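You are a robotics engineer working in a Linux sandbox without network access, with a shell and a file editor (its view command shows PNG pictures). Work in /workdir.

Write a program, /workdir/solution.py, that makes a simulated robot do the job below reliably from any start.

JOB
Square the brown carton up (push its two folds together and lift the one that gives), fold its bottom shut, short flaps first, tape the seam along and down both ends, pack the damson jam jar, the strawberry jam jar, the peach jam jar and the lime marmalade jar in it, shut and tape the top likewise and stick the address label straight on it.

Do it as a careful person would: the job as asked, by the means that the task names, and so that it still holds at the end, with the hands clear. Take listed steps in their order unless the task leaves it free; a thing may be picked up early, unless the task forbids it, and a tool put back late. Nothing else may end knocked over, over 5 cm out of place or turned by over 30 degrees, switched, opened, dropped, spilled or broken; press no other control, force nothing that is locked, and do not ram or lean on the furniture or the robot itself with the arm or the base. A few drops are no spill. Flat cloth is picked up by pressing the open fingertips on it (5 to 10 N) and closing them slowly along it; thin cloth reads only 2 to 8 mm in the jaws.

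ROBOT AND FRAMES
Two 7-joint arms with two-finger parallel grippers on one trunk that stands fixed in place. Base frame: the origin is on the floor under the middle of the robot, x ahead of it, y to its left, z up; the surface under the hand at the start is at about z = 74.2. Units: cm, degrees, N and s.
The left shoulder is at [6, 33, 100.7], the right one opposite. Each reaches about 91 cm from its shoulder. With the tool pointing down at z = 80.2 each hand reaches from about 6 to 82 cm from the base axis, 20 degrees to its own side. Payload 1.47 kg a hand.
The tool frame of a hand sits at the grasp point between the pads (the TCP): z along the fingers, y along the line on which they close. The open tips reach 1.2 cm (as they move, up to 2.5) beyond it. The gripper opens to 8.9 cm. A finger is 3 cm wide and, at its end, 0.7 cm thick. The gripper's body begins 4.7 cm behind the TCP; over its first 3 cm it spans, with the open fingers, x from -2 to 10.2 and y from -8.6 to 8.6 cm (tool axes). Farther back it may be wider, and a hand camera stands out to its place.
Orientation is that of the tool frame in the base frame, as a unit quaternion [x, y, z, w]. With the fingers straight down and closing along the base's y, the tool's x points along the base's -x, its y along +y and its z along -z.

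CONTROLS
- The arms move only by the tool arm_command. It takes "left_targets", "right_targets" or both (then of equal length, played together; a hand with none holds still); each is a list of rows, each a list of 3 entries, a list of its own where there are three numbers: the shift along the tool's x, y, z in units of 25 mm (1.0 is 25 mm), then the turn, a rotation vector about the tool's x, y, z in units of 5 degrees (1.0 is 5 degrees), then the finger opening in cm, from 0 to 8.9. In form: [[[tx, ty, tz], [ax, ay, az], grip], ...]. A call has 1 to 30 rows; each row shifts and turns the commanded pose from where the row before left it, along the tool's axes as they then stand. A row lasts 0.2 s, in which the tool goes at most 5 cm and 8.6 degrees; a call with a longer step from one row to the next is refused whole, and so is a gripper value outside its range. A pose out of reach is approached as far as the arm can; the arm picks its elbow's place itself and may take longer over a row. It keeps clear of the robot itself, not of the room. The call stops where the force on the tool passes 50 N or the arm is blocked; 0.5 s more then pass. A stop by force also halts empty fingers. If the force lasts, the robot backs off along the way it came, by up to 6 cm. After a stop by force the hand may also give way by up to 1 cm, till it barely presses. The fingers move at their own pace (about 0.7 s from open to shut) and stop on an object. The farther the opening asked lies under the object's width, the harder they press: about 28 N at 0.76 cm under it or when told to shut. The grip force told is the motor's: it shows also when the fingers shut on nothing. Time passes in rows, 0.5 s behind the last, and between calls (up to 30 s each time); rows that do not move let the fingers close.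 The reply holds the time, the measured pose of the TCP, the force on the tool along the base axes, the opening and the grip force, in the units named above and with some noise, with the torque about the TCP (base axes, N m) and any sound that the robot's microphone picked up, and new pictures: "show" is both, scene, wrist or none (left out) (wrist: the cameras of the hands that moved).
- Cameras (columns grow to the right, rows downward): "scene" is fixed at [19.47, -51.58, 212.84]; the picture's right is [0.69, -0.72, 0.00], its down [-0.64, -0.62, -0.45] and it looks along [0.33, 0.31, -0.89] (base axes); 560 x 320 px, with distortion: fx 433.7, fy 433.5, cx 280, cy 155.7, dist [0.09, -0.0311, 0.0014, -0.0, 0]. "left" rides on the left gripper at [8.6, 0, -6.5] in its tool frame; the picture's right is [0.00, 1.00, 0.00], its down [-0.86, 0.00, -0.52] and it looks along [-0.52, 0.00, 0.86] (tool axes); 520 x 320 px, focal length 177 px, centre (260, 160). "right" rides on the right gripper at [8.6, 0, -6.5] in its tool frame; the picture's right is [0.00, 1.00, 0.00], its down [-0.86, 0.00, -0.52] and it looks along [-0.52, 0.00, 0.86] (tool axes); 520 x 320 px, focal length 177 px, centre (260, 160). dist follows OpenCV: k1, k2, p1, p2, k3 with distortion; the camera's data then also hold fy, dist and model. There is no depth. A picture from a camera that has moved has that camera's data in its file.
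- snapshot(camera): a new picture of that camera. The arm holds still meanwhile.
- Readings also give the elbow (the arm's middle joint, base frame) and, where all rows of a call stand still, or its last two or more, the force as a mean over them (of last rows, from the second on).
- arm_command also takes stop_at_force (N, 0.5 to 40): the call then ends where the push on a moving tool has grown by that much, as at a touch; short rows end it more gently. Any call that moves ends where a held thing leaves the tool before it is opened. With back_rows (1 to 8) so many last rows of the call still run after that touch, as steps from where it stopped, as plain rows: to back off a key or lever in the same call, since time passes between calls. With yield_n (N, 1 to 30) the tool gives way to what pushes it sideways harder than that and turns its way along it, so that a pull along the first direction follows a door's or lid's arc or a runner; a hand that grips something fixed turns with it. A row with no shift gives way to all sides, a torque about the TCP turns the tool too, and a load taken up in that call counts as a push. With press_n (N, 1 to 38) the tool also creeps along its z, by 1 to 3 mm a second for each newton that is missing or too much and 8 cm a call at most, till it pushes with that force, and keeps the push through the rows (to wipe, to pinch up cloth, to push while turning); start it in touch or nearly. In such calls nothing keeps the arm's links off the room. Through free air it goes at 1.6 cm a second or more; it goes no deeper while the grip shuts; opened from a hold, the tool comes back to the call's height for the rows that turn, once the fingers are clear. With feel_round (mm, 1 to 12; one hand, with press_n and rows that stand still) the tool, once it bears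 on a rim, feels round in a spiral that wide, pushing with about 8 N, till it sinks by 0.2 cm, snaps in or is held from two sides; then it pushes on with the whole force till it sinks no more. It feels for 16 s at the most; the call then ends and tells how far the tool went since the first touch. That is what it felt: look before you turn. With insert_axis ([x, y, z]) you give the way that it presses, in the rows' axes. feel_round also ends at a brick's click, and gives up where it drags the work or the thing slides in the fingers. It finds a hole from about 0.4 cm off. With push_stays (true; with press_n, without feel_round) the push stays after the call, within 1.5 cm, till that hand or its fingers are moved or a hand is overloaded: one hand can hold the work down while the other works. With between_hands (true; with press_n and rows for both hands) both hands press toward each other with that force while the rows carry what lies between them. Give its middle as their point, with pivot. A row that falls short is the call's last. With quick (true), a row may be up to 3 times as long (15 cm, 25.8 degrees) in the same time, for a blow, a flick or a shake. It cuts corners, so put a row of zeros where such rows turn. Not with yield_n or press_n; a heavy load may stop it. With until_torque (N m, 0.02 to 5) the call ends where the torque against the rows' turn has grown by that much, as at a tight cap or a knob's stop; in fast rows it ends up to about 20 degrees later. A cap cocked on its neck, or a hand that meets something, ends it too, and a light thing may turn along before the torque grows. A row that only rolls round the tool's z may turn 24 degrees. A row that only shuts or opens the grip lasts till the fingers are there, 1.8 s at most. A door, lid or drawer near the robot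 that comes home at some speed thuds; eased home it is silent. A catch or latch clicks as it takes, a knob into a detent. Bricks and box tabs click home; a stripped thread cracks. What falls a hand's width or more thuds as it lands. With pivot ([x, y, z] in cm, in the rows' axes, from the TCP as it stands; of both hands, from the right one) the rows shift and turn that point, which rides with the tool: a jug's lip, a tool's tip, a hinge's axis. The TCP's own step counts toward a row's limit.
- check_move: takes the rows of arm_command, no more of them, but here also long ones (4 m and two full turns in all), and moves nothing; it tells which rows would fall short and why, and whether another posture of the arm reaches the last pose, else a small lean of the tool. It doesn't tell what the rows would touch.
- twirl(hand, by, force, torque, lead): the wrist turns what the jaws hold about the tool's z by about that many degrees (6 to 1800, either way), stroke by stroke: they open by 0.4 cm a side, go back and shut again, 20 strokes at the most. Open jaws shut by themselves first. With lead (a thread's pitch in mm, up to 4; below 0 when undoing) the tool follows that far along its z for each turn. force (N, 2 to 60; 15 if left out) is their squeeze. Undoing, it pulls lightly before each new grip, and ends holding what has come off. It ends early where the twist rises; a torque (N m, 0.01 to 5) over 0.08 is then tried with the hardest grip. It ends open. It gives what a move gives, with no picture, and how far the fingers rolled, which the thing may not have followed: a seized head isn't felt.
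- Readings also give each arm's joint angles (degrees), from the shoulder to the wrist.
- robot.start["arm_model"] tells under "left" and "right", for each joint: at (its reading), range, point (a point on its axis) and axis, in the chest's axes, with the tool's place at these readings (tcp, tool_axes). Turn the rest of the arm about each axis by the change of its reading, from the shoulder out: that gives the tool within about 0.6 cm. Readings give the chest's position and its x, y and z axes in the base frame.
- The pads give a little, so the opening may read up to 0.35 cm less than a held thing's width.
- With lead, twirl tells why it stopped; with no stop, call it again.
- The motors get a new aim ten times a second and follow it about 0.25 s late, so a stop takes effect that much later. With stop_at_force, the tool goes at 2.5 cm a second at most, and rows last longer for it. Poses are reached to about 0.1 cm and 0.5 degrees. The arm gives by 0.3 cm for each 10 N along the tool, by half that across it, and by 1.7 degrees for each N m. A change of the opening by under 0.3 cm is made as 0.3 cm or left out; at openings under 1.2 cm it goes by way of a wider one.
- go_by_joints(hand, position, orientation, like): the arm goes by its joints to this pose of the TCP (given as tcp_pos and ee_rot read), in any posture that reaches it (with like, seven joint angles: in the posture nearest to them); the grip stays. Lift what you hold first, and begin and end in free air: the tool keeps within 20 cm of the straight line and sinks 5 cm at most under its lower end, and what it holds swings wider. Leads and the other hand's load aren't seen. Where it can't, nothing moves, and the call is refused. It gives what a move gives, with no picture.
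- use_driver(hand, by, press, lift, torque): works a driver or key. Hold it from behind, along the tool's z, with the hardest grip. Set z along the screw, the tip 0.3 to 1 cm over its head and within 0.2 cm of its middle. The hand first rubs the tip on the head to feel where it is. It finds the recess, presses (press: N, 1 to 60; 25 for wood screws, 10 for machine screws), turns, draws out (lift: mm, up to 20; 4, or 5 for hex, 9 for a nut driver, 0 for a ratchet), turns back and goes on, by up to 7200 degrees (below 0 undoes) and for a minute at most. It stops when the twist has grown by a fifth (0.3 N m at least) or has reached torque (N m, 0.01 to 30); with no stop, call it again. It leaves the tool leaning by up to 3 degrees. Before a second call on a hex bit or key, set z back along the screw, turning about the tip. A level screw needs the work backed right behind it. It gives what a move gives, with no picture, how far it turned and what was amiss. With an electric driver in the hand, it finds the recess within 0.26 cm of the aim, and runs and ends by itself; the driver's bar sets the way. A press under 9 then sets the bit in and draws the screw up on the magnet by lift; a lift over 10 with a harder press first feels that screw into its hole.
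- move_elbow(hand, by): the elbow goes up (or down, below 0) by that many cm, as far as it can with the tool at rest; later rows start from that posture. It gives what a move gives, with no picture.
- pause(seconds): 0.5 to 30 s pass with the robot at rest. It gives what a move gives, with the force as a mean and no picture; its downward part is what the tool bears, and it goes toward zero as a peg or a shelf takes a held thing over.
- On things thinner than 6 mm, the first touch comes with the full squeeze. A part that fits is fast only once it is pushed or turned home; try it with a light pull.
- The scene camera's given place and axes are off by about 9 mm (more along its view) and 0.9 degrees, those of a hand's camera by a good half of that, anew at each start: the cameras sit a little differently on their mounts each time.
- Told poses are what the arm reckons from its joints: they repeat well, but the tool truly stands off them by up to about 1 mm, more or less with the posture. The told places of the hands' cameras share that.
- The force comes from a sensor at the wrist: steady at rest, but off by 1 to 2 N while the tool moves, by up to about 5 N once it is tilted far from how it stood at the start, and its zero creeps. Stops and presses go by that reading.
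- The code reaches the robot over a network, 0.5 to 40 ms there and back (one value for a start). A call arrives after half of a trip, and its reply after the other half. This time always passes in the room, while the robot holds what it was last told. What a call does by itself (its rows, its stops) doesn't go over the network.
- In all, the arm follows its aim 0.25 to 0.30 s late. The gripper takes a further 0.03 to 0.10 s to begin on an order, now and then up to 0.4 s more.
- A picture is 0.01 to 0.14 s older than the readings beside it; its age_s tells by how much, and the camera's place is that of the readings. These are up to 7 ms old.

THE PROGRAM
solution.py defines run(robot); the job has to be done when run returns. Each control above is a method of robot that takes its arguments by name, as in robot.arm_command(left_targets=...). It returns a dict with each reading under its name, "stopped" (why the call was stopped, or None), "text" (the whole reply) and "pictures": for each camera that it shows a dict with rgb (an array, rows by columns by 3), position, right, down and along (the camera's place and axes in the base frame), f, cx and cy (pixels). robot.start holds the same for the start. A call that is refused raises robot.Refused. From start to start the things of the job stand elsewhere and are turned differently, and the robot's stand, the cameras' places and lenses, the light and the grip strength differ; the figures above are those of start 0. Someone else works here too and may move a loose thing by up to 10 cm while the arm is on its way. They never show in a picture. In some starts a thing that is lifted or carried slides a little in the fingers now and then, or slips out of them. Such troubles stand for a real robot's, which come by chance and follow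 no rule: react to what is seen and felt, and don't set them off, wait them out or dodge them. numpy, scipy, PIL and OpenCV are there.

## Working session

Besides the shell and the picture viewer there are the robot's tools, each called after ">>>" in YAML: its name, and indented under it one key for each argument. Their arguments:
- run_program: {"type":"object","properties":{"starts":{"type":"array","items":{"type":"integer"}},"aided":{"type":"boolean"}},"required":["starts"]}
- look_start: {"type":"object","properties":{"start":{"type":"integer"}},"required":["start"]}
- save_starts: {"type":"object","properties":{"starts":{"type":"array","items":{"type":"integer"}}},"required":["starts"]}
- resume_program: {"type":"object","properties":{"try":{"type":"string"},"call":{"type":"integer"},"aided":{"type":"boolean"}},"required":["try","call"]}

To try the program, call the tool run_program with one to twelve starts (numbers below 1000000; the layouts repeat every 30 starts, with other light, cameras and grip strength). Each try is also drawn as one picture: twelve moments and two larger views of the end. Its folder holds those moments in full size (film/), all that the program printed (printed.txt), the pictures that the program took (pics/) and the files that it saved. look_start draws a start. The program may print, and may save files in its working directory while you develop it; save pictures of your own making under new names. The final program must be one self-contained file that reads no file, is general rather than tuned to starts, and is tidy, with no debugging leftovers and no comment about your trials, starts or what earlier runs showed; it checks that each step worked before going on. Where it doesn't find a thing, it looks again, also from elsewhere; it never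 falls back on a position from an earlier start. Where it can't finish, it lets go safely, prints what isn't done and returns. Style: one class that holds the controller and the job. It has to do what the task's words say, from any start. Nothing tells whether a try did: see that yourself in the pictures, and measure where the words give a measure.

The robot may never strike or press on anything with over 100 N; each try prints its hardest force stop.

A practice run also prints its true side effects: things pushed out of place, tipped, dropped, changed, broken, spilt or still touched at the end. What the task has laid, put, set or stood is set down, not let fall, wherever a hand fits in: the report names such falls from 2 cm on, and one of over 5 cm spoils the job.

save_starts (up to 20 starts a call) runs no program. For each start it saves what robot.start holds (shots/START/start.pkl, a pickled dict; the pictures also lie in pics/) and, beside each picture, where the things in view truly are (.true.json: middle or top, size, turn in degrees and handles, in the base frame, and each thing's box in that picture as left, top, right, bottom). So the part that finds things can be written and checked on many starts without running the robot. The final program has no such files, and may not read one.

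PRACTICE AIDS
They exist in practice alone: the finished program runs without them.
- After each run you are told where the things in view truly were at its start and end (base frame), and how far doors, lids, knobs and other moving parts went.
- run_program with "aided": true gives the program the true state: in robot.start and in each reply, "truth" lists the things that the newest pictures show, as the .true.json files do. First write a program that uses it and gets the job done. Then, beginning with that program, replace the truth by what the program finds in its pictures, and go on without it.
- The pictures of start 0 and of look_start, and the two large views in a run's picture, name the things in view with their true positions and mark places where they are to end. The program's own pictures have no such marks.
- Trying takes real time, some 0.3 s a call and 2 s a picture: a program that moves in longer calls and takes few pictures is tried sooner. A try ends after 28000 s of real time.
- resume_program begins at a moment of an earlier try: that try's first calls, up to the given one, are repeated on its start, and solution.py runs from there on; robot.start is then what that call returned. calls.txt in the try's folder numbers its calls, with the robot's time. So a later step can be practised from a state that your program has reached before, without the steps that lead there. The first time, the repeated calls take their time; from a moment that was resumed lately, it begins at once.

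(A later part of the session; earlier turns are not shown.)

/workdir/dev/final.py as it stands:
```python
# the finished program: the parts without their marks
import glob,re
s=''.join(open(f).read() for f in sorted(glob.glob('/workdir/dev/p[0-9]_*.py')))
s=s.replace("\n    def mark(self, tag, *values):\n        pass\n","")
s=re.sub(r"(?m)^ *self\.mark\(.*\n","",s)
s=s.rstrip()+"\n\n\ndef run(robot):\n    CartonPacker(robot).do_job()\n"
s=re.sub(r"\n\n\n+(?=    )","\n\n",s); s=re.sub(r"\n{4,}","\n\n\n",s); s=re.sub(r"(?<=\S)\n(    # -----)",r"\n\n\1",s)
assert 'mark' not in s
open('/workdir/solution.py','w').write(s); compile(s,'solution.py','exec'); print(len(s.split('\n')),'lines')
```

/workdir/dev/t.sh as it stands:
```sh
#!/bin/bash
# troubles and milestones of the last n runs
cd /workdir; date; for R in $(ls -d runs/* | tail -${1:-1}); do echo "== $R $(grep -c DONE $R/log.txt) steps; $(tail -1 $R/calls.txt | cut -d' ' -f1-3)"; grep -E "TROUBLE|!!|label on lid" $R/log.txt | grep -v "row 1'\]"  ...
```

>>> run_program:
  starts: [1069,1086,1118,1225,1136,1126,1247,1129,1241,1249,1061,1090]
  aided: true

```text
start 1069: the program ran to its end; ended at 1178 s after 625 calls; force stops 0; side effects: none; picture: runs/111_start1069/film.png
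truly, at the start (base frame, cm): brown carton middle [66.7, -11.9, 74.4], turned -89.0 degrees; damson jam jar middle [65.0, 21.2, 77.1], turned 55.0 degrees; brown carton inside top [62.8, -12.0, 81.5], turned -89.0 degrees; strawberry jam jar middle [65.4, 10.8, 77.1], turned 173.0 degrees; peach jam jar middle [74.9, 24.1, 77.1], turned 25.0 degrees; lime marmalade jar middle [74.5, 10.0, 77.1], turned 81.0 degrees; address label middle [86.0, 13.0, 81.5], turned -90.0 degrees; brown carton left bottom flap middle [58.9, -9.0, 75.0], turned to 0.0 degrees (shut 90.0, open 0.0); brown carton front bottom flap middle [58.6, -12.0, 74.4], turned to 0.0 degrees (shut 90.0, open 0.0); brown carton back bottom flap middle [58.8, -26.0, 75.3], turned to 0.0 degrees (shut 90.0, open 0.0); brown carton left wall middle [66.7, -8.9, 75.0], turned to 2.0 degrees (shut 90.0, open 0.0)
truly, at the end (base frame, cm): brown carton middle [72.0, -13.4, 78.9], turned -41.0 degrees; address label middle [66.9, -18.9, 83.7], turned -131.0 degrees; brown carton back top flap middle [64.8, -21.5, 83.5], turned to 90.0 degrees (shut 90.0, open 0.0); brown carton back wall middle [62.5, -24.2, 78.9], turned to 89.5 degrees (shut 90.0, open 0.0); brown carton left top flap middle [62.2, -14.5, 83.1], turned to 89.7 degrees (shut 90.0, open 0.0); brown carton right top flap middle [72.3, -23.1, 83.1], turned to 89.7 degrees (shut 90.0, open 0.0); brown carton front top flap middle [69.7, -16.1, 83.5], turned to 90.0 degrees (shut 90.0, open 0.0); brown carton left wall middle [59.5, -12.2, 78.9], turned to 90.5 degrees (shut 90.0, open 0.0)
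truly, parts that move: brown carton left bottom flap turns from 90 (shut) to 0 (open) degrees: 0 at the start, 0 to 101.3 on the way, 89.7 at the end; brown carton front bottom flap turns from 90 (shut) to 0 (open) degrees: 0 at the start, -1.5 to 90.3 on the way, 90 at the end; brown carton back bottom flap turns from 90 (shut) to 0 (open) degrees: 0 at the start, -1.5 to 90.3 on the way, 90 at the end; brown carton left wall turns from 90 (shut) to 0 (open) degrees: 2 at the start, 2 to 135 on the way, 90.5 at the end; brown carton back wall turns from 90 (shut) to 0 (open) degrees: 178 at the start, 45 to 178 on the way, 89.5 at the end; brown carton back top flap turns from 90 (shut) to 0 (open) degrees: 0 at the start, -59 to 90.3 on the way, 90 at the end; brown carton left top flap turns from 90 (shut) to 0 (open) degrees: 0 at the start, -3.4 to 90 on the way, 89.7 at the end; brown carton front top flap turns from 90 (shut) to 0 (open) degrees: 0 at the start, -62.8 to 90.3 on the way, 90 at the end

start 1086: the program ran to its end; ended at 1115 s after 608 calls; force stops 0; side effects: none; picture: runs/111_start1086/film.png
truly, at the start (base frame, cm): damson jam jar middle [49.4, 29.7, 77.1], turned -132.0 degrees; brown carton inside top [56.0, -6.0, 81.5], turned -90.0 degrees; strawberry jam jar middle [58.9, 31.1, 77.1], turned -117.0 degrees; peach jam jar middle [49.3, 10.7, 77.2], turned 39.0 degrees; lime marmalade jar middle [59.0, 13.5, 77.1], turned -90.0 degrees; address label middle [71.0, 18.0, 81.5], turned -90.0 degrees; brown carton front bottom flap middle [51.9, -6.0, 74.4], turned to 0.0 degrees (shut 90.0, open 0.0); brown carton left bottom flap middle [52.3, -3.0, 75.0], turned to 0.0 degrees (shut 90.0, open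 0.0); brown carton back bottom flap middle [51.9, -20.0, 75.3], turned to 0.0 degrees (shut 90.0, open 0.0); brown carton left wall middle [60.0, -3.0, 75.0], turned to 2.0 degrees (shut 90.0, open 0.0); brown carton back wall middle [60.0, -20.0, 75.3], turned to 178.0 degrees (shut 90.0, open 0.0); brown carton left top flap middle [67.7, -3.0, 75.0], turned to 0.0 degrees (shut 90.0, open 0.0); brown carton front top flap middle [68.1, -6.0, 74.4], turned to 0.0 degrees (shut 90.0, open 0.0); brown carton back top flap middle [68.1, -20.0, 75.3], turned to 0.0 degrees (shut 90.0, open 0.0)
truly, at the end (base frame, cm): brown carton middle [64.8, -11.2, 78.9], turned -35.0 degrees; address label middle [60.4, -17.1, 83.7], turned -125.0 degrees; brown carton back top flap middle [58.8, -20.1, 83.5], turned to 90.0 degrees (shut 90.0, open 0.0); brown carton back wall middle [56.7, -23.1, 78.9], turned to 90.8 degrees (shut 90.0, open 0.0); brown carton left top flap middle [55.4, -13.3, 83.1], turned to 89.7 degrees (shut 90.0, open 0.0); brown carton front top flap middle [62.8, -14.1, 83.5], turned to 90.0 degrees (shut 90.0, open 0.0); red tape gun middle [63.9, -43.6, 76.9], turned 5.0 degrees; brown carton left wall middle [52.4, -11.3, 78.9], turned to 89.2 degrees (shut 90.0, open 0.0)
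truly, parts that move: brown carton front bottom flap turns from 90 (shut) to 0 (open) degrees: 0 at the start, 0 to 90.3 on the way, 90 at the end; brown carton left bottom flap turns from 90 (shut) to 0 (open) degrees: 0 at the start, 0 to 103.6 on the way, 89.7 at the end; brown carton back bottom flap turns from 90 (shut) to 0 (open) degrees: 0 at the start, 0 to 90.3 on the way, 90 at the end; brown carton left wall turns from 90 (shut) to 0 (open) degrees: 2 at the start, 2 to 134.6 on the way, 89.2 at the end; brown carton back wall turns from 90 (shut) to 0 (open) degrees: 178 at the start, 45.4 to 178 on the way, 90.8 at the end; brown carton left top flap turns from 90 (shut) to 0 (open) degrees: 0 at the start, -1.4 to 93.4 on the way, 89.7 at the end; brown carton front top flap turns from 90 (shut) to 0 (open) degrees: 0 at the start, -62.9 to 90.3 on the way, 90 at the end; brown carton back top flap turns from 90 (shut) to 0 (open) degrees: 0 at the start, -61 to 90.3 on the way, 90 at the end

start 1118: the program ran to its end; ended at 1112 s after 600 calls; force stops 0; side effects: none; picture: runs/111_start1118/film.png
truly, at the start (base frame, cm): brown carton middle [59.7, -20.6, 74.4], turned -71.0 degrees; damson jam jar middle [48.3, 15.8, 77.1], turned 20.0 degrees; brown carton inside top [55.9, -21.9, 81.5], turned -71.0 degrees; strawberry jam jar middle [52.7, 3.6, 77.1], turned 143.0 degrees; peach jam jar middle [73.2, 13.3, 77.1], turned -105.0 degrees; lime marmalade jar middle [58.5, 16.5, 77.1], turned 144.0 degrees; address label middle [69.2, 2.4, 81.5], turned -89.0 degrees; brown carton left bottom flap middle [51.4, -20.3, 75.0], turned to 0.0 degrees (shut 90.0, open 0.0); brown carton front bottom flap middle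 [52.0, -23.2, 74.4], turned to 0.0 degrees (shut 90.0, open 0.0); label feeder middle [71.8, 2.5, 77.7], turned -89.0 degrees; brown carton left wall middle [58.7, -17.7, 75.0], turned to 2.0 degrees (shut 90.0, open 0.0); brown carton back bottom flap middle [56.5, -36.5, 75.3], turned to 0.0 degrees (shut 90.0, open 0.0); brown carton left top flap middle [66.0, -15.2, 75.0], turned to 0.0 degrees (shut 90.0, open 0.0); brown carton back wall middle [64.2, -33.8, 75.3], turned to 178.0 degrees (shut 90.0, open 0.0); brown carton front top flap middle [67.4, -17.9, 74.4], turned to 0.0 degrees (shut 90.0, open 0.0)
truly, at the end (base frame, cm): brown carton middle [66.3, -15.2, 78.9], turned -41.0 degrees; address label middle [61.5, -20.9, 83.7], turned -130.0 degrees; brown carton back top flap middle [59.5, -23.6, 83.5], turned to 90.0 degrees (shut 90.0, open 0.0); brown carton back wall middle [57.2, -26.3, 78.9], turned to 91.2 degrees (shut 90.0, open 0.0); brown carton left top flap middle [56.7, -16.4, 83.1], turned to 89.7 degrees (shut 90.0, open 0.0); brown carton right top flap middle [66.7, -25.1, 83.1], turned to 89.7 degrees (shut 90.0, open 0.0); brown carton front top flap middle [64.0, -17.9, 83.5], turned to 90.0 degrees (shut 90.0, open 0.0); brown carton left wall middle [54.0, -14.1, 78.9], turned to 88.8 degrees (shut 90.0, open 0.0); brown carton right wall middle [69.4, -27.4, 78.9], turned to 88.8 degrees (shut 90.0, open 0.0)
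truly, parts that move: brown carton left bottom flap turns from 90 (shut) to 0 (open) degrees: 0 at the start, 0 to 101.2 on the way, 89.7 at the end; brown carton front bottom flap turns from 90 (shut) to 0 (open) degrees: 0 at the start, -0.1 to 90.3 on the way, 90 at the end; brown carton left wall turns from 90 (shut) to 0 (open) degrees: 2 at the start, 2 to 135 on the way, 88.8 at the end; brown carton back bottom flap turns from 90 (shut) to 0 (open) degrees: 0 at the start, -1.2 to 90.3 on the way, 90 at the end; brown carton left top flap turns from 90 (shut) to 0 (open) degrees: 0 at the start, -2.3 to 90 on the way, 89.7 at the end; brown carton back wall turns from 90 (shut) to 0 (open) degrees: 178 at the start, 45 to 178 on the way, 91.2 at the end; brown carton front top flap turns from 90 (shut) to 0 (open) degrees: 0 at the start, -62.6 to 90.3 on the way, 90 at the end; brown carton back top flap turns from 90 (shut) to 0 (open) degrees: 0 at the start, -60.8 to 90.3 on the way, 90 at the end

start 1225: the program ran to its end; ended at 1134 s after 621 calls; force stops 0; side effects: none; picture: runs/111_start1225/film.png
truly, at the start (base frame, cm): brown carton middle [63.8, -7.4, 74.4], turned -106.0 degrees; damson jam jar middle [54.3, 12.7, 77.1], turned -138.0 degrees; brown carton inside top [60.0, -6.3, 81.5], turned -106.0 degrees; strawberry jam jar middle [66.8, 30.8, 77.1], turned -143.0 degrees; peach jam jar middle [55.1, 21.5, 77.1], turned -79.0 degrees; lime marmalade jar middle [63.9, 15.2, 77.1], turned -143.0 degrees; address label middle [75.0, 19.0, 81.5], turned -90.0 degrees; brown carton back bottom flap middle [52.2, -18.6, 75.3], turned to 0.0 degrees (shut 90.0, open 0.0); brown carton front bottom flap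 middle [56.0, -5.2, 74.4], turned to 0.0 degrees (shut 90.0, open 0.0); brown carton left bottom flap middle [57.2, -2.4, 75.0], turned to 0.0 degrees (shut 90.0, open 0.0); brown carton back wall middle [60.1, -20.8, 75.3], turned to 178.0 degrees (shut 90.0, open 0.0); brown carton left wall middle [64.6, -4.5, 75.0], turned to 2.0 degrees (shut 90.0, open 0.0); label feeder middle [77.6, 19.0, 77.7], turned -90.0 degrees; brown carton back top flap middle [67.9, -23.0, 75.3], turned to 0.0 degrees (shut 90.0, open 0.0); brown carton front top flap middle [71.7, -9.6, 74.4], turned to 0.0 degrees (shut 90.0, open 0.0); brown carton left top flap middle [72.1, -6.6, 75.0], turned to 0.0 degrees (shut 90.0, open 0.0)
truly, at the end (base frame, cm): brown carton middle [64.5, -11.2, 78.9], turned -37.0 degrees; address label middle [60.2, -16.8, 83.7], turned -126.0 degrees; brown carton back top flap middle [58.2, -20.0, 83.5], turned to 90.0 degrees (shut 90.0, open 0.0); brown carton back wall middle [56.1, -22.8, 78.9], turned to 91.1 degrees (shut 90.0, open 0.0); brown carton left top flap middle [55.0, -13.0, 83.1], turned to 89.7 degrees (shut 90.0, open 0.0); brown carton front top flap middle [62.4, -14.0, 83.5], turned to 90.0 degrees (shut 90.0, open 0.0); brown carton left wall middle [52.1, -10.9, 78.9], turned to 88.9 degrees (shut 90.0, open 0.0)
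truly, parts that move: brown carton back bottom flap turns from 90 (shut) to 0 (open) degrees: 0 at the start, 0 to 90.3 on the way, 90 at the end; brown carton front bottom flap turns from 90 (shut) to 0 (open) degrees: 0 at the start, -0.2 to 90.3 on the way, 90 at the end; brown carton left bottom flap turns from 90 (shut) to 0 (open) degrees: 0 at the start, 0 to 104.1 on the way, 89.7 at the end; brown carton back wall turns from 90 (shut) to 0 (open) degrees: 178 at the start, 45.2 to 178 on the way, 91.1 at the end; brown carton left wall turns from 90 (shut) to 0 (open) degrees: 2 at the start, 2 to 134.8 on the way, 88.9 at the end; brown carton back top flap turns from 90 (shut) to 0 (open) degrees: 0 at the start, -60.9 to 90.3 on the way, 90 at the end; brown carton front top flap turns from 90 (shut) to 0 (open) degrees: 0 at the start, -62.5 to 90.3 on the way, 90 at the end; brown carton left top flap turns from 90 (shut) to 0 (open) degrees: 0 at the start, -2.8 to 90 on the way, 89.7 at the end

start 1136: the program ran to its end; ended at 1102 s after 584 calls; force stops 0; side effects: none; picture: runs/111_start1136/film.png
truly, at the start (base frame, cm): damson jam jar middle [53.5, 23.1, 77.1], turned -109.0 degrees; brown carton inside top [61.0, -11.0, 81.5], turned -90.0 degrees; strawberry jam jar middle [66.5, 17.0, 77.1], turned 94.0 degrees; peach jam jar middle [69.4, 24.0, 77.1], turned -108.0 degrees; lime marmalade jar middle [55.0, 6.7, 77.1], turned -114.0 degrees; address label middle [76.0, 13.0, 81.5], turned -90.0 degrees; brown carton front bottom flap middle [56.9, -11.0, 74.4], turned to 0.0 degrees (shut 90.0, open 0.0); brown carton left bottom flap middle [57.3, -8.0, 75.0], turned to 0.0 degrees (shut 90.0,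 open 0.0); brown carton back bottom flap middle [56.9, -25.0, 75.3], turned to 0.0 degrees (shut 90.0, open 0.0); brown carton left wall middle [65.0, -8.0, 75.0], turned to 2.0 degrees (shut 90.0, open 0.0); brown carton back wall middle [65.0, -25.0, 75.3], turned to 178.0 degrees (shut 90.0, open 0.0)
truly, at the end (base frame, cm): brown carton middle [64.3, -11.9, 78.9], turned -39.0 degrees; address label middle [59.9, -17.4, 83.7], turned -129.0 degrees; brown carton back top flap middle [57.9, -20.6, 83.5], turned to 90.0 degrees (shut 90.0, open 0.0); brown carton back wall middle [55.6, -23.4, 78.9], turned to 91.6 degrees (shut 90.0, open 0.0); brown carton right top flap middle [65.1, -21.9, 83.1], turned to 89.8 degrees (shut 90.0, open 0.0); brown carton left top flap middle [54.9, -13.5, 83.1], turned to 89.8 degrees (shut 90.0, open 0.0); brown carton front top flap middle [62.1, -14.7, 83.5], turned to 90.1 degrees (shut 90.0, open 0.0); brown carton right wall middle [67.9, -24.0, 78.9], turned to 88.4 degrees (shut 90.0, open 0.0); brown carton left wall middle [52.0, -11.3, 78.9], turned to 88.4 degrees (shut 90.0, open 0.0)
truly, parts that move: brown carton front bottom flap turns from 90 (shut) to 0 (open) degrees: 0 at the start, 0 to 90.3 on the way, 90 at the end; brown carton left bottom flap turns from 90 (shut) to 0 (open) degrees: 0 at the start, 0 to 105.9 on the way, 89.7 at the end; brown carton back bottom flap turns from 90 (shut) to 0 (open) degrees: 0 at the start, 0 to 90.3 on the way, 90 at the end; brown carton left wall turns from 90 (shut) to 0 (open) degrees: 2 at the start, 2 to 135 on the way, 88.4 at the end; brown carton back wall turns from 90 (shut) to 0 (open) degrees: 178 at the start, 45 to 178 on the way, 91.6 at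 the end; brown carton back top flap turns from 90 (shut) to 0 (open) degrees: 0 at the start, -61.2 to 90.3 on the way, 90 at the end; brown carton left top flap turns from 90 (shut) to 0 (open) degrees: 0 at the start, -2.6 to 90 on the way, 89.8 at the end; brown carton front top flap turns from 90 (shut) to 0 (open) degrees: 0 at the start, -62.6 to 90.3 on the way, 90.1 at the end

start 1126: the program ran to its end; ended at 1094 s after 593 calls; force stops 0; side effects: none; picture: runs/111_start1126/film.png
truly, at the start (base frame, cm): brown carton middle [61.6, -20.1, 74.4], turned -90.0 degrees; damson jam jar middle [53.1, 16.0, 77.1], turned -105.0 degrees; brown carton inside top [57.6, -20.1, 81.5], turned -90.0 degrees; strawberry jam jar middle [52.6, 4.3, 77.1], turned 130.0 degrees; peach jam jar middle [65.0, 18.1, 77.1], turned 14.0 degrees; lime marmalade jar middle [63.2, 5.2, 77.1], turned 116.0 degrees; address label middle [75.2, 8.2, 81.5], turned -85.0 degrees; brown carton left bottom flap middle [53.8, -17.0, 75.0], turned to 0.0 degrees (shut 90.0, open 0.0); brown carton front bottom flap middle [53.4, -20.0, 74.4], turned to 0.0 degrees (shut 90.0, open 0.0); brown carton back bottom flap middle [53.3, -34.0, 75.3], turned to 0.0 degrees (shut 90.0, open 0.0); brown carton left wall middle [61.6, -17.1, 75.0], turned to 2.0 degrees (shut 90.0, open 0.0); brown carton back wall middle [61.5, -34.1, 75.3], turned to 178.0 degrees (shut 90.0, open 0.0); brown carton left top flap middle [69.3, -17.1, 75.0], turned to 0.0 degrees (shut 90.0, open 0.0); brown carton front top flap middle [69.7, -20.2, 74.4], turned to 0.0 degrees (shut 90.0, open 0.0)
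truly, at the end (base frame, cm): brown carton middle [66.2, -14.8, 78.9], turned -41.0 degrees; address label middle [61.3, -20.5, 83.7], turned -130.0 degrees; brown carton back top flap middle [59.2, -23.0, 83.5], turned to 90.0 degrees (shut 90.0, open 0.0); brown carton back wall middle [56.8, -25.7, 78.9], turned to 90.1 degrees (shut 90.0, open 0.0); brown carton left top flap middle [56.5, -16.0, 83.1], turned to 89.7 degrees (shut 90.0, open 0.0); brown carton front top flap middle [63.9, -17.5, 83.5], turned to 90.0 degrees (shut 90.0, open 0.0); brown carton left wall middle [53.8, -13.6, 78.9], turned to 89.9 degrees (shut 90.0, open 0.0)
truly, parts that move: brown carton left bottom flap turns from 90 (shut) to 0 (open) degrees: 0 at the start, 0 to 100.8 on the way, 89.7 at the end; brown carton front bottom flap turns from 90 (shut) to 0 (open) degrees: 0 at the start, -0.3 to 90.3 on the way, 90 at the end; brown carton back bottom flap turns from 90 (shut) to 0 (open) degrees: 0 at the start, -0.4 to 90.4 on the way, 90 at the end; brown carton left wall turns from 90 (shut) to 0 (open) degrees: 2 at the start, 2 to 135 on the way, 89.9 at the end; brown carton back wall turns from 90 (shut) to 0 (open) degrees: 178 at the start, 45 to 178 on the way, 90.1 at the end; brown carton left top flap turns from 90 (shut) to 0 (open) degrees: 0 at the start, -3.1 to 90 on the way, 89.7 at the end; brown carton front top flap turns from 90 (shut) to 0 (open) degrees: 0 at the start, -62.9 to 90.3 on the way, 90 at the end; brown carton back top flap turns from 90 (shut) to 0 (open) degrees: 0 at the start, -61.7 to 90.3 on the way, 90 at the end

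start 1247: the program ran to its end; ended at 1082 s after 579 calls; force stops 0; side effects: none; picture: runs/111_start1247/film.png
truly, at the start (base frame, cm): brown carton middle [60.6, -22.0, 74.4], turned -108.0 degrees; damson jam jar middle [58.0, 3.3, 77.1], turned 87.0 degrees; brown carton inside top [56.9, -20.8, 81.5], turned -108.0 degrees; strawberry jam jar middle [48.9, 4.5, 77.1], turned 135.0 degrees; peach jam jar middle [53.7, 14.0, 77.1], turned 19.0 degrees; lime marmalade jar middle [68.8, 16.2, 77.1], turned 177.0 degrees; address label middle [71.0, 3.0, 81.5], turned -90.0 degrees; brown carton left bottom flap middle [54.2, -16.8, 75.0], turned to 0.0 degrees (shut 90.0, open 0.0); brown carton front bottom flap middle [52.9, -19.5, 74.4], turned to 0.0 degrees (shut 90.0, open 0.0); brown carton back bottom flap middle [48.6, -32.8, 75.3], turned to 0.0 degrees (shut 90.0, open 0.0); brown carton left wall middle [61.6, -19.2, 75.0], turned to 2.0 degrees (shut 90.0, open 0.0); brown carton back wall middle [56.3, -35.3, 75.3], turned to 178.0 degrees (shut 90.0, open 0.0); label feeder middle [73.6, 3.0, 77.7], turned -90.0 degrees; brown carton left top flap middle [68.9, -21.6, 75.0], turned to 0.0 degrees (shut 90.0, open 0.0); brown carton front top flap middle [68.4, -24.5, 74.4], turned to 0.0 degrees (shut 90.0, open 0.0); brown carton back top flap middle [64.0, -37.8, 75.3], turned to 0.0 degrees (shut 90.0, open 0.0)
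truly, at the end (base frame, cm): brown carton middle [65.4, -15.8, 78.9], turned -42.0 degrees; address label middle [60.4, -21.1, 83.7], turned -132.0 degrees; brown carton back top flap middle [58.3, -23.9, 83.5], turned to 90.0 degrees (shut 90.0, open 0.0); brown carton back wall middle [55.9, -26.6, 78.9], turned to 90.9 degrees (shut 90.0, open 0.0); brown carton left top flap middle [55.8, -16.7, 83.1], turned to 89.7 degrees (shut 90.0, open 0.0); brown carton right top flap middle [65.6, -25.6, 83.1], turned to 89.7 degrees (shut 90.0, open 0.0); brown carton front top flap middle [63.0, -18.4, 83.5], turned to 90.0 degrees (shut 90.0, open 0.0); brown carton left wall middle [53.1, -14.3, 78.9], turned to 89.1 degrees (shut 90.0, open 0.0)
truly, parts that move: brown carton left bottom flap turns from 90 (shut) to 0 (open) degrees: 0 at the start, 0 to 101.3 on the way, 89.7 at the end; brown carton front bottom flap turns from 90 (shut) to 0 (open) degrees: 0 at the start, 0 to 90.3 on the way, 90 at the end; brown carton back bottom flap turns from 90 (shut) to 0 (open) degrees: 0 at the start, 0 to 90.3 on the way, 90 at the end; brown carton left wall turns from 90 (shut) to 0 (open) degrees: 2 at the start, 2 to 135 on the way, 89.1 at the end; brown carton back wall turns from 90 (shut) to 0 (open) degrees: 178 at the start, 45 to 178 on the way, 90.9 at the end; brown carton left top flap turns from 90 (shut) to 0 (open) degrees: 0 at the start, -2.6 to 90 on the way, 89.7 at the end; brown carton front top flap turns from 90 (shut) to 0 (open) degrees: 0 at the start, -62.8 to 90.4 on the way, 90 at the end; brown carton back top flap turns from 90 (shut) to 0 (open) degrees: 0 at the start, -61 to 90.3 on the way, 90 at the end

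start 1129: the program ran to its end; ended at 1142 s after 617 calls; force stops 0; side effects: none; picture: runs/111_start1129/film.png
truly, at the start (base frame, cm): brown carton middle [66.7, -11.9, 74.4], turned -89.0 degrees; damson jam jar middle [65.0, 21.2, 77.1], turned 55.0 degrees; brown carton inside top [62.8, -12.0, 81.5], turned -89.0 degrees; strawberry jam jar middle [65.4, 10.8, 77.1], turned 173.0 degrees; peach jam jar middle [74.9, 24.2, 77.1], turned 25.0 degrees; lime marmalade jar middle [74.5, 10.1, 77.1], turned 81.0 degrees; address label middle [86.0, 13.0, 81.5], turned -90.0 degrees; brown carton left bottom flap middle [58.9, -9.0, 75.0], turned to 0.0 degrees (shut 90.0, open 0.0); brown carton front bottom flap middle [58.6, -12.0, 74.4], turned to 0.0 degrees (shut 90.0, open 0.0); brown carton back bottom flap middle [58.8, -26.0, 75.3], turned to 0.0 degrees (shut 90.0, open 0.0); brown carton left wall middle [66.7, -8.9, 75.0], turned to 2.0 degrees (shut 90.0, open 0.0); brown carton back wall middle [66.9, -25.9, 75.3], turned to 178.0 degrees (shut 90.0, open 0.0); brown carton left top flap middle [74.4, -8.8, 75.0], turned to 0.0 degrees (shut 90.0, open 0.0); brown carton front top flap middle [74.9, -11.8, 74.4], turned to 0.0 degrees (shut 90.0, open 0.0); brown carton back top flap middle [75.0, -25.8, 75.3], turned to 0.0 degrees (shut 90.0, open 0.0)
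truly, at the end (base frame, cm): brown carton middle [72.4, -12.7, 78.9], turned -40.0 degrees; address label middle [67.6, -18.2, 83.7], turned -130.0 degrees; brown carton back top flap middle [65.4, -20.8, 83.5], turned to 90.0 degrees (shut 90.0, open 0.0); brown carton back wall middle [63.1, -23.6, 78.9], turned to 89.6 degrees (shut 90.0, open 0.0); brown carton left top flap middle [62.7, -13.9, 83.1], turned to 89.7 degrees (shut 90.0, open 0.0); brown carton front top flap middle [70.1, -15.4, 83.5], turned to 90.0 degrees (shut 90.0, open 0.0)
truly, parts that move: brown carton left bottom flap turns from 90 (shut) to 0 (open) degrees: 0 at the start, 0 to 101.8 on the way, 89.7 at the end; brown carton front bottom flap turns from 90 (shut) to 0 (open) degrees: 0 at the start, -1.5 to 90.3 on the way, 90 at the end; brown carton back bottom flap turns from 90 (shut) to 0 (open) degrees: 0 at the start, -1.5 to 90.3 on the way, 90 at the end; brown carton left wall turns from 90 (shut) to 0 (open) degrees: 2 at the start, 2 to 135 on the way, 90.4 at the end; brown carton back wall turns from 90 (shut) to 0 (open) degrees: 178 at the start, 45 to 178 on the way, 89.6 at the end; brown carton left top flap turns from 90 (shut) to 0 (open) degrees: 0 at the start, -3 to 90 on the way, 89.7 at the end; brown carton front top flap turns from 90 (shut) to 0 (open) degrees: 0 at the start, -62.8 to 90.3 on the way, 90 at the end; brown carton back top flap turns from 90 (shut) to 0 (open) degrees: 0 at the start, -59.2 to 90.3 on the way, 90 at the end

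start 1241: the program ran to its end; ended at 1140 s after 605 calls; force stops 0; side effects: none; picture: runs/111_start1241/film.png
truly, at the start (base frame, cm): brown carton middle [69.3, -24.0, 74.4], turned -77.0 degrees; damson jam jar middle [58.6, -0.4, 77.1], turned 26.0 degrees; brown carton inside top [65.5, -24.9, 81.5], turned -77.0 degrees; strawberry jam jar middle [60.3, 17.1, 77.1], turned 13.0 degrees; peach jam jar middle [71.0, 18.0, 77.1], turned -95.0 degrees; lime marmalade jar middle [58.6, 8.1, 77.1], turned 110.0 degrees; address label middle [71.2, 2.6, 81.5], turned -87.0 degrees; brown carton left bottom flap middle [61.1, -22.8, 75.0], turned to 0.0 degrees (shut 90.0, open 0.0); brown carton front bottom flap middle [61.4, -25.9, 74.4], turned to 0.0 degrees (shut 90.0, open 0.0); brown carton left wall middle [68.6, -21.1, 75.0], turned to 2.0 degrees (shut 90.0, open 0.0); brown carton back bottom flap middle [64.6, -39.5, 75.3], turned to 0.0 degrees (shut 90.0, open 0.0); brown carton left top flap middle [76.2, -19.3, 75.0], turned to 0.0 degrees (shut 90.0, open 0.0); brown carton back wall middle [72.5, -37.6, 75.3], turned to 178.0 degrees (shut 90.0, open 0.0); brown carton front top flap middle [77.2, -22.2, 74.4], turned to 0.0 degrees (shut 90.0, open 0.0); brown carton back top flap middle [80.4, -35.8, 75.3], turned to 0.0 degrees (shut 90.0, open 0.0); label feeder middle [73.8, 2.7, 77.7], turned -87.0 degrees
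truly, at the end (base frame, cm): brown carton middle [68.3, -15.3, 78.9], turned -42.0 degrees; address label middle [63.5, -20.5, 83.7], turned -131.0 degrees; brown carton back top flap middle [61.2, -23.4, 83.5], turned to 90.0 degrees (shut 90.0, open 0.0); brown carton back wall middle [58.8, -26.1, 78.9], turned to 90.2 degrees (shut 90.0, open 0.0); brown carton left top flap middle [58.6, -16.3, 83.1], turned to 89.7 degrees (shut 90.0, open 0.0); brown carton right top flap middle [68.5, -25.1, 83.1], turned to 89.7 degrees (shut 90.0, open 0.0); brown carton front top flap middle [66.0, -18.0, 83.5], turned to 90.0 degrees (shut 90.0, open 0.0); brown carton left wall middle [55.9, -13.9, 78.9], turned to 89.8 degrees (shut 90.0, open 0.0); brown carton right wall middle [71.2, -27.4, 78.9], turned to 89.8 degrees (shut 90.0, open 0.0)
truly, parts that move: brown carton left bottom flap turns from 90 (shut) to 0 (open) degrees: 0 at the start, 0 to 104 on the way, 89.7 at the end; brown carton front bottom flap turns from 90 (shut) to 0 (open) degrees: 0 at the start, -0.4 to 90.4 on the way, 90 at the end; brown carton left wall turns from 90 (shut) to 0 (open) degrees: 2 at the start, 2 to 135 on the way, 89.8 at the end; brown carton back bottom flap turns from 90 (shut) to 0 (open) degrees: 0 at the start, 0 to 90.3 on the way, 90 at the end; brown carton left top flap turns from 90 (shut) to 0 (open) degrees: 0 at the start, -3 to 90 on the way, 89.7 at the end; brown carton back wall turns from 90 (shut) to 0 (open) degrees: 178 at the start, 45 to 178 on the way, 90.2 at the end; brown carton front top flap turns from 90 (shut) to 0 (open) degrees: 0 at the start, -62.9 to 90.3 on the way, 90 at the end; brown carton back top flap turns from 90 (shut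) to 0 (open) degrees: 0 at the start, -59.4 to 90.3 on the way, 90 at the end

start 1249: the program ran to its end; ended at 1173 s after 634 calls; force stops 0; side effects: none; picture: runs/111_start1249/film.png
truly, at the start (base frame, cm): brown carton middle [66.7, -11.9, 74.4], turned -89.0 degrees; damson jam jar middle [65.0, 21.2, 77.1], turned 55.0 degrees; brown carton inside top [62.8, -12.0, 81.5], turned -89.0 degrees; strawberry jam jar middle [65.4, 10.8, 77.1], turned 173.0 degrees; peach jam jar middle [74.9, 24.1, 77.1], turned 25.0 degrees; lime marmalade jar middle [74.5, 10.0, 77.1], turned 81.0 degrees; address label middle [86.0, 13.0, 81.5], turned -90.0 degrees; brown carton left bottom flap middle [58.9, -9.0, 75.0], turned to 0.0 degrees (shut 90.0, open 0.0); brown carton front bottom flap middle [58.6, -12.0, 74.4], turned to 0.0 degrees (shut 90.0, open 0.0); brown carton back bottom flap middle [58.8, -26.0, 75.3], turned to 0.0 degrees (shut 90.0, open 0.0); brown carton left wall middle [66.7, -8.9, 75.0], turned to 2.0 degrees (shut 90.0, open 0.0); brown carton back wall middle [66.9, -25.9, 75.3], turned to 178.0 degrees (shut 90.0, open 0.0); brown carton left top flap middle [74.4, -8.8, 75.0], turned to 0.0 degrees (shut 90.0, open 0.0); brown carton front top flap middle [74.9, -11.8, 74.4], turned to 0.0 degrees (shut 90.0, open 0.0); brown carton back top flap middle [75.0, -25.8, 75.3], turned to 0.0 degrees (shut 90.0, open 0.0)
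truly, at the end (base frame, cm): brown carton middle [72.4, -13.6, 78.9], turned -41.0 degrees; address label middle [67.3, -18.9, 83.7], turned -132.0 degrees; brown carton back top flap middle [65.3, -21.7, 83.5], turned to 90.0 degrees (shut 90.0, open 0.0); brown carton back wall middle [62.9, -24.4, 78.9], turned to 89.9 degrees (shut 90.0, open 0.0); brown carton left top flap middle [62.7, -14.6, 83.1], turned to 89.7 degrees (shut 90.0, open 0.0); brown carton front top flap middle [70.1, -16.3, 83.5], turned to 90.0 degrees (shut 90.0, open 0.0); brown carton left wall middle [60.0, -12.3, 78.9], turned to 90.1 degrees (shut 90.0, open 0.0)
truly, parts that move: brown carton left bottom flap turns from 90 (shut) to 0 (open) degrees: 0 at the start, 0 to 101.9 on the way, 89.7 at the end; brown carton front bottom flap turns from 90 (shut) to 0 (open) degrees: 0 at the start, -1.1 to 90.3 on the way, 90 at the end; brown carton back bottom flap turns from 90 (shut) to 0 (open) degrees: 0 at the start, -2.2 to 90.4 on the way, 90 at the end; brown carton left wall turns from 90 (shut) to 0 (open) degrees: 2 at the start, 2 to 134.9 on the way, 90.1 at the end; brown carton back wall turns from 90 (shut) to 0 (open) degrees: 178 at the start, 45.1 to 178 on the way, 89.9 at the end; brown carton left top flap turns from 90 (shut) to 0 (open) degrees: 0 at the start, -3.5 to 90 on the way, 89.7 at the end; brown carton front top flap turns from 90 (shut) to 0 (open) degrees: 0 at the start, -63.1 to 90.3 on the way, 90 at the end; brown carton back top flap turns from 90 (shut) to 0 (open) degrees: 0 at the start, -59.9 to 90.3 on the way, 90 at the end

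start 1061: the program ran to its end; ended at 1142 s after 612 calls; force stops 0; side effects: none; picture: runs/111_start1061/film.png
truly, at the start (base frame, cm): brown carton middle [69.3, -24.0, 74.4], turned -77.0 degrees; damson jam jar middle [58.6, -0.4, 77.1], turned 26.0 degrees; brown carton inside top [65.5, -24.9, 81.5], turned -77.0 degrees; strawberry jam jar middle [60.3, 17.1, 77.1], turned 13.0 degrees; peach jam jar middle [71.0, 18.0, 77.1], turned -95.0 degrees; lime marmalade jar middle [58.6, 8.1, 77.1], turned 110.0 degrees; address label middle [71.2, 2.6, 81.5], turned -87.0 degrees; brown carton left bottom flap middle [61.1, -22.8, 75.0], turned to 0.0 degrees (shut 90.0, open 0.0); brown carton front bottom flap middle [61.4, -25.9, 74.4], turned to 0.0 degrees (shut 90.0, open 0.0); brown carton left wall middle [68.6, -21.1, 75.0], turned to 2.0 degrees (shut 90.0, open 0.0); label feeder middle [73.8, 2.7, 77.7], turned -87.0 degrees; brown carton back bottom flap middle [64.6, -39.5, 75.3], turned to 0.0 degrees (shut 90.0, open 0.0)
truly, at the end (base frame, cm): brown carton middle [68.1, -15.6, 78.9], turned -42.0 degrees; address label middle [63.0, -20.7, 83.7], turned -132.0 degrees; brown carton back top flap middle [60.8, -23.5, 83.5], turned to 90.0 degrees (shut 90.0, open 0.0); brown carton back wall middle [58.4, -26.1, 78.9], turned to 89.8 degrees (shut 90.0, open 0.0); brown carton left top flap middle [58.3, -16.4, 83.1], turned to 89.7 degrees (shut 90.0, open 0.0); brown carton right top flap middle [68.2, -25.3, 83.1], turned to 89.7 degrees (shut 90.0, open 0.0); brown carton front top flap middle [65.7, -18.2, 83.5], turned to 90.0 degrees (shut 90.0, open 0.0); brown carton left wall middle [55.7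, -14.0, 78.9], turned to 90.2 degrees (shut 90.0, open 0.0)
truly, parts that move: brown carton left bottom flap turns from 90 (shut) to 0 (open) degrees: 0 at the start, 0 to 103.3 on the way, 89.7 at the end; brown carton front bottom flap turns from 90 (shut) to 0 (open) degrees: 0 at the start, -0.2 to 90.3 on the way, 90 at the end; brown carton left wall turns from 90 (shut) to 0 (open) degrees: 2 at the start, 2 to 135 on the way, 90.2 at the end; brown carton back bottom flap turns from 90 (shut) to 0 (open) degrees: 0 at the start, 0 to 90.3 on the way, 90 at the end; brown carton left top flap turns from 90 (shut) to 0 (open) degrees: 0 at the start, -2.6 to 90 on the way, 89.7 at the end; brown carton front top flap turns from 90 (shut) to 0 (open) degrees: 0 at the start, -62.7 to 90.3 on the way, 90 at the end; brown carton back wall turns from 90 (shut) to 0 (open) degrees: 178 at the start, 45 to 178 on the way, 89.8 at the end; brown carton back top flap turns from 90 (shut) to 0 (open) degrees: 0 at the start, -60.3 to 90.3 on the way, 90 at the end

start 1090: the program ran to its end; ended at 1182 s after 631 calls; force stops 0; side effects: none; picture: runs/111_start1090/film.png
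truly, at the start (base frame, cm): damson jam jar middle [54.2, 20.0, 77.1], turned -176.0 degrees; brown carton inside top [62.5, -4.3, 81.5], turned -79.0 degrees; strawberry jam jar middle [63.7, 22.5, 77.1], turned 74.0 degrees; peach jam jar middle [63.7, 14.3, 77.1], turned -64.0 degrees; lime marmalade jar middle [71.6, 29.2, 77.1], turned -92.0 degrees; address label middle [74.9, 17.6, 81.5], turned -87.0 degrees; brown carton left bottom flap middle [58.3, -2.0, 75.0], turned to 0.0 degrees (shut 90.0, open 0.0); brown carton front bottom flap middle [58.4, -5.1, 74.4], turned to 0.0 degrees (shut 90.0, open 0.0); brown carton back bottom flap middle [61.0, -18.8, 75.3], turned to 0.0 degrees (shut 90.0, open 0.0); brown carton left wall middle [65.9, -0.6, 75.0], turned to 2.0 degrees (shut 90.0, open 0.0); brown carton back wall middle [69.0, -17.3, 75.3], turned to 178.0 degrees (shut 90.0, open 0.0)
truly, at the end (base frame, cm): brown carton middle [64.7, -11.0, 78.9], turned -38.0 degrees; address label middle [59.9, -16.5, 83.7], turned -130.0 degrees; brown carton back top flap middle [58.2, -19.6, 83.5], turned to 90.0 degrees (shut 90.0, open 0.0); brown carton back wall middle [56.0, -22.4, 78.9], turned to 91.0 degrees (shut 90.0, open 0.0); brown carton right top flap middle [65.5, -20.9, 83.1], turned to 89.7 degrees (shut 90.0, open 0.0); brown carton left top flap middle [55.2, -12.6, 83.1], turned to 89.7 degrees (shut 90.0, open 0.0); brown carton front top flap middle [62.5, -13.8, 83.5], turned to 90.0 degrees (shut 90.0, open 0.0); brown carton left wall middle [52.4, -10.4, 78.9], turned to 89.0 degrees (shut 90.0, open 0.0)
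truly, parts that move: brown carton left bottom flap turns from 90 (shut) to 0 (open) degrees: 0 at the start, 0 to 101.9 on the way, 89.7 at the end; brown carton front bottom flap turns from 90 (shut) to 0 (open) degrees: 0 at the start, -0.2 to 90.3 on the way, 90 at the end; brown carton back bottom flap turns from 90 (shut) to 0 (open) degrees: 0 at the start, 0 to 90.3 on the way, 90 at the end; brown carton left wall turns from 90 (shut) to 0 (open) degrees: 2 at the start, 2 to 135 on the way, 89 at the end; brown carton back wall turns from 90 (shut) to 0 (open) degrees: 178 at the start, 45 to 178 on the way, 91 at the end; brown carton left top flap turns from 90 (shut) to 0 (open) degrees: 0 at the start, -3.5 to 90 on the way, 89.7 at the end; brown carton front top flap turns from 90 (shut) to 0 (open) degrees: 0 at the start, -62.4 to 90.3 on the way, 90 at the end; brown carton back top flap turns from 90 (shut) to 0 (open) degrees: 0 at the start, -60.9 to 90.3 on the way, 90 at the end
```

```bash
cd /workdir; dev/t.sh 12 160 8; python3 dev/verify.py 111 0 6
```

```text
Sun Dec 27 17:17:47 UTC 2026
== runs/111_start1061 13 steps; 609 1142.0 s
378 TROUBLE the fingers missed the lime marmalade jar
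  !! 527 go_by_joints the robot refused a move (it found no way there; nothing moved)
607 label on lid [-0.31 -0.09] 0.0
  (+2 alike)
== runs/111_start1069 13 steps; 625 1178.0 s
620 label on lid [-0.16 -0.34] -0.33
== runs/111_start1086 13 steps; 605 1114.8 s
  !! 515 go_by_joints the robot refused a move (it found no way there; nothing moved)
603 label on lid [-0.16 -0.17] -0.72
  (+2 alike)
== runs/111_start1090 13 steps; 631 1182.3 s
388 TROUBLE the fingers came down on the lime marmalade jar
626 label on lid [-0.43 -0.09] -1.78
== runs/111_start1118 13 steps; 599 1111.8 s
  !! 161  ['left hand : row 14 (row 14: the arm is stretched; short by 0.6 cm and 0.0 degrees)'] [[14, 78, 79, 23, 143, -48, -151], [-12, -10, 20, 120, 37, 31, 
  !! 360 go_by_joints the robot refused a move (it found no way there; nothing moved)
595 label on lid [-0.02 -0.34] -1.44
== runs/111_start1126 13 steps; 593 1094.3 s
588 label on lid [ 0.08 -0.41] -0.25
== runs/111_start1129 13 steps; 617 1141.5 s
  !! 34 stopped in row 2 (right hand): the held thing left the tool [] [[-8, -29, 2, 119, 0, 90, -6], [5, 42, 6, 80, -5, 58, 12]]
  !! 160 stopped in row 3 (left hand): the held thing left the tool [] [[69, 34, -31, 96, 77, 10, -56], [-12, 2, 22, 108, 32, 30, 107]]
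612 label on lid [-0.07 -0.14] 1.03
== runs/111_start1136 13 steps; 584 1102.4 s
579 label on lid [-0.17  0.19] -1.02
== runs/111_start1225 13 steps; 617 1134.5 s
  !! 61 go_by_joints the robot refused a move (it found no way there; nothing moved)
616 label on lid [-0.12  0.1 ] 0.04
  (+3 alike)
== runs/111_start1241 13 steps; 602 1139.9 s
  !! 516 go_by_joints the robot refused a move (it found no way there; nothing moved)
600 label on lid [-0.15  0.08] 0.54
  (+2 alike)
== runs/111_start1247 13 steps; 579 1082.2 s
574 label on lid [-0.16 -0.09] -0.04
== runs/111_start1249 13 steps; 634 1172.6 s
  !! 33 stopped in row 2 (right hand): the held thing left the tool [] [[-8, -29, 2, 119, 1, 90, -6], [5, 41, 6, 81, -5, 57, 13]]
351 TROUBLE the fingers missed the strawberry jam jar
629 label on lid [-0.18 -0.17] -0.57
11_start1061 2; 11_start1069 2; 11_start1086 2; 11_start1090 2; 11_start1118 2; 11_start1126 2; 
```

View /workdir/v/a.png

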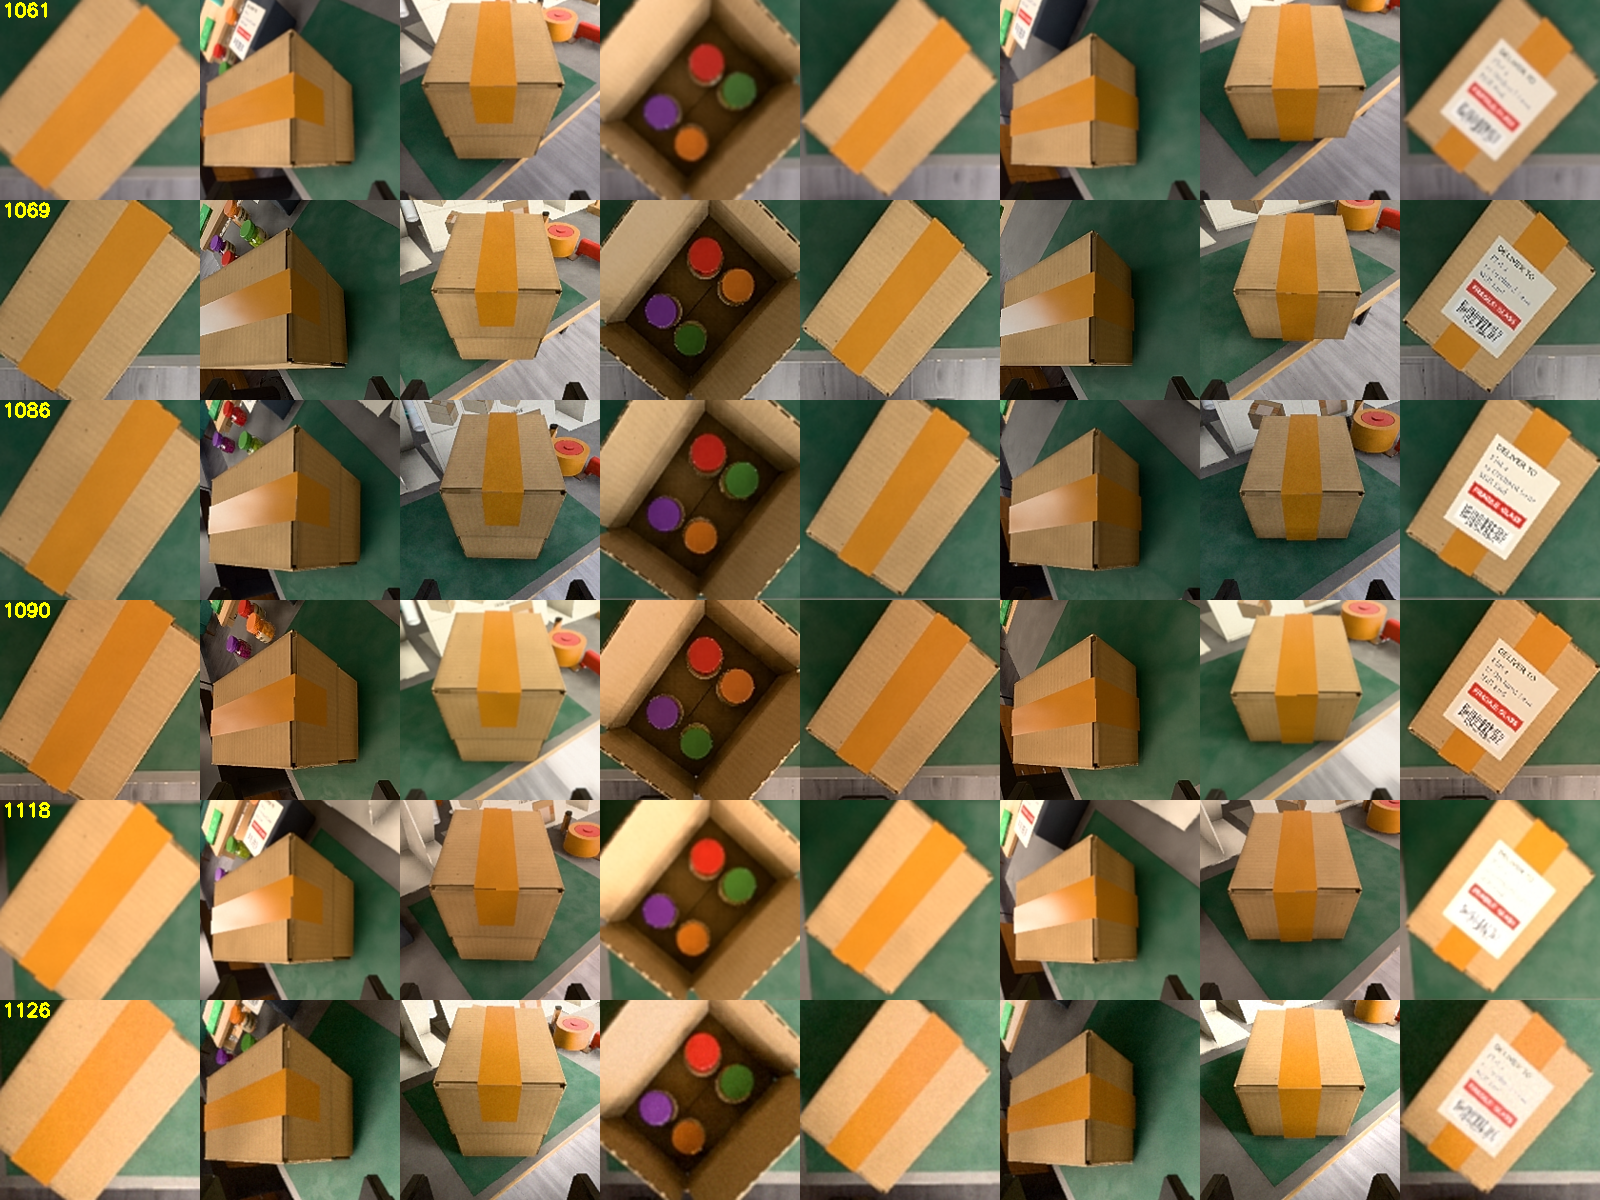

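```bash
cd /workdir; python3 dev/final.py; cp solution.py dev/final_112.py; grep -n '.\{121,\}' solution.py; wc -l solution.py; python3 -m py_compile solution.py; for R in runs/111*; do echo $R $(grep -h "carton fit" $R/log.txt | awk '{print $NF}' | sort -n | awk '{a[NR]=$1} END{print NR, a[1],a[2],a[3]}') ; done; grep -h "gun in hand" runs/111*/log.txt | awk '{print $NF}' | sort -n | head -3;  grep -h " tape " runs/111_start1118/log.txt | cut -c1-150
```

```text
1729 lines
1728 solution.py
runs/111_start1061 42 0.65 0.65 0.65
runs/111_start1069 38 0.63 0.63 0.63
runs/111_start1086 39 0.64 0.64 0.64
runs/111_start1090 39 0.64 0.64 0.64
runs/111_start1118 38 0.64 0.64 0.65
runs/111_start1126 37 0.65 0.65 0.65
runs/111_start1129 42 0.63 0.63 0.63
runs/111_start1136 37 0.62 0.62 0.62
runs/111_start1225 38 0.63 0.64 0.64
runs/111_start1241 38 0.64 0.64 0.64
runs/111_start1247 40 0.65 0.65 0.65
runs/111_start1249 39 0.63 0.63 0.63
0.96
0.96
0.96
214 tape [0.42 0.43 0.43 0.42 0.44 0.44 0.44] 1.03
223 tape [0.29 0.28 0.3 ] 1.22
223 tape [0.49 0.5  0.5 ] 1.02
535 tape [0.42 0.42 0.43 0.42 0.41 0.41 0.42] 1.0
544 tape [0.33 0.29 0.29] 1.22
544 tape [0.51 0.49 0.49] 1.04
```

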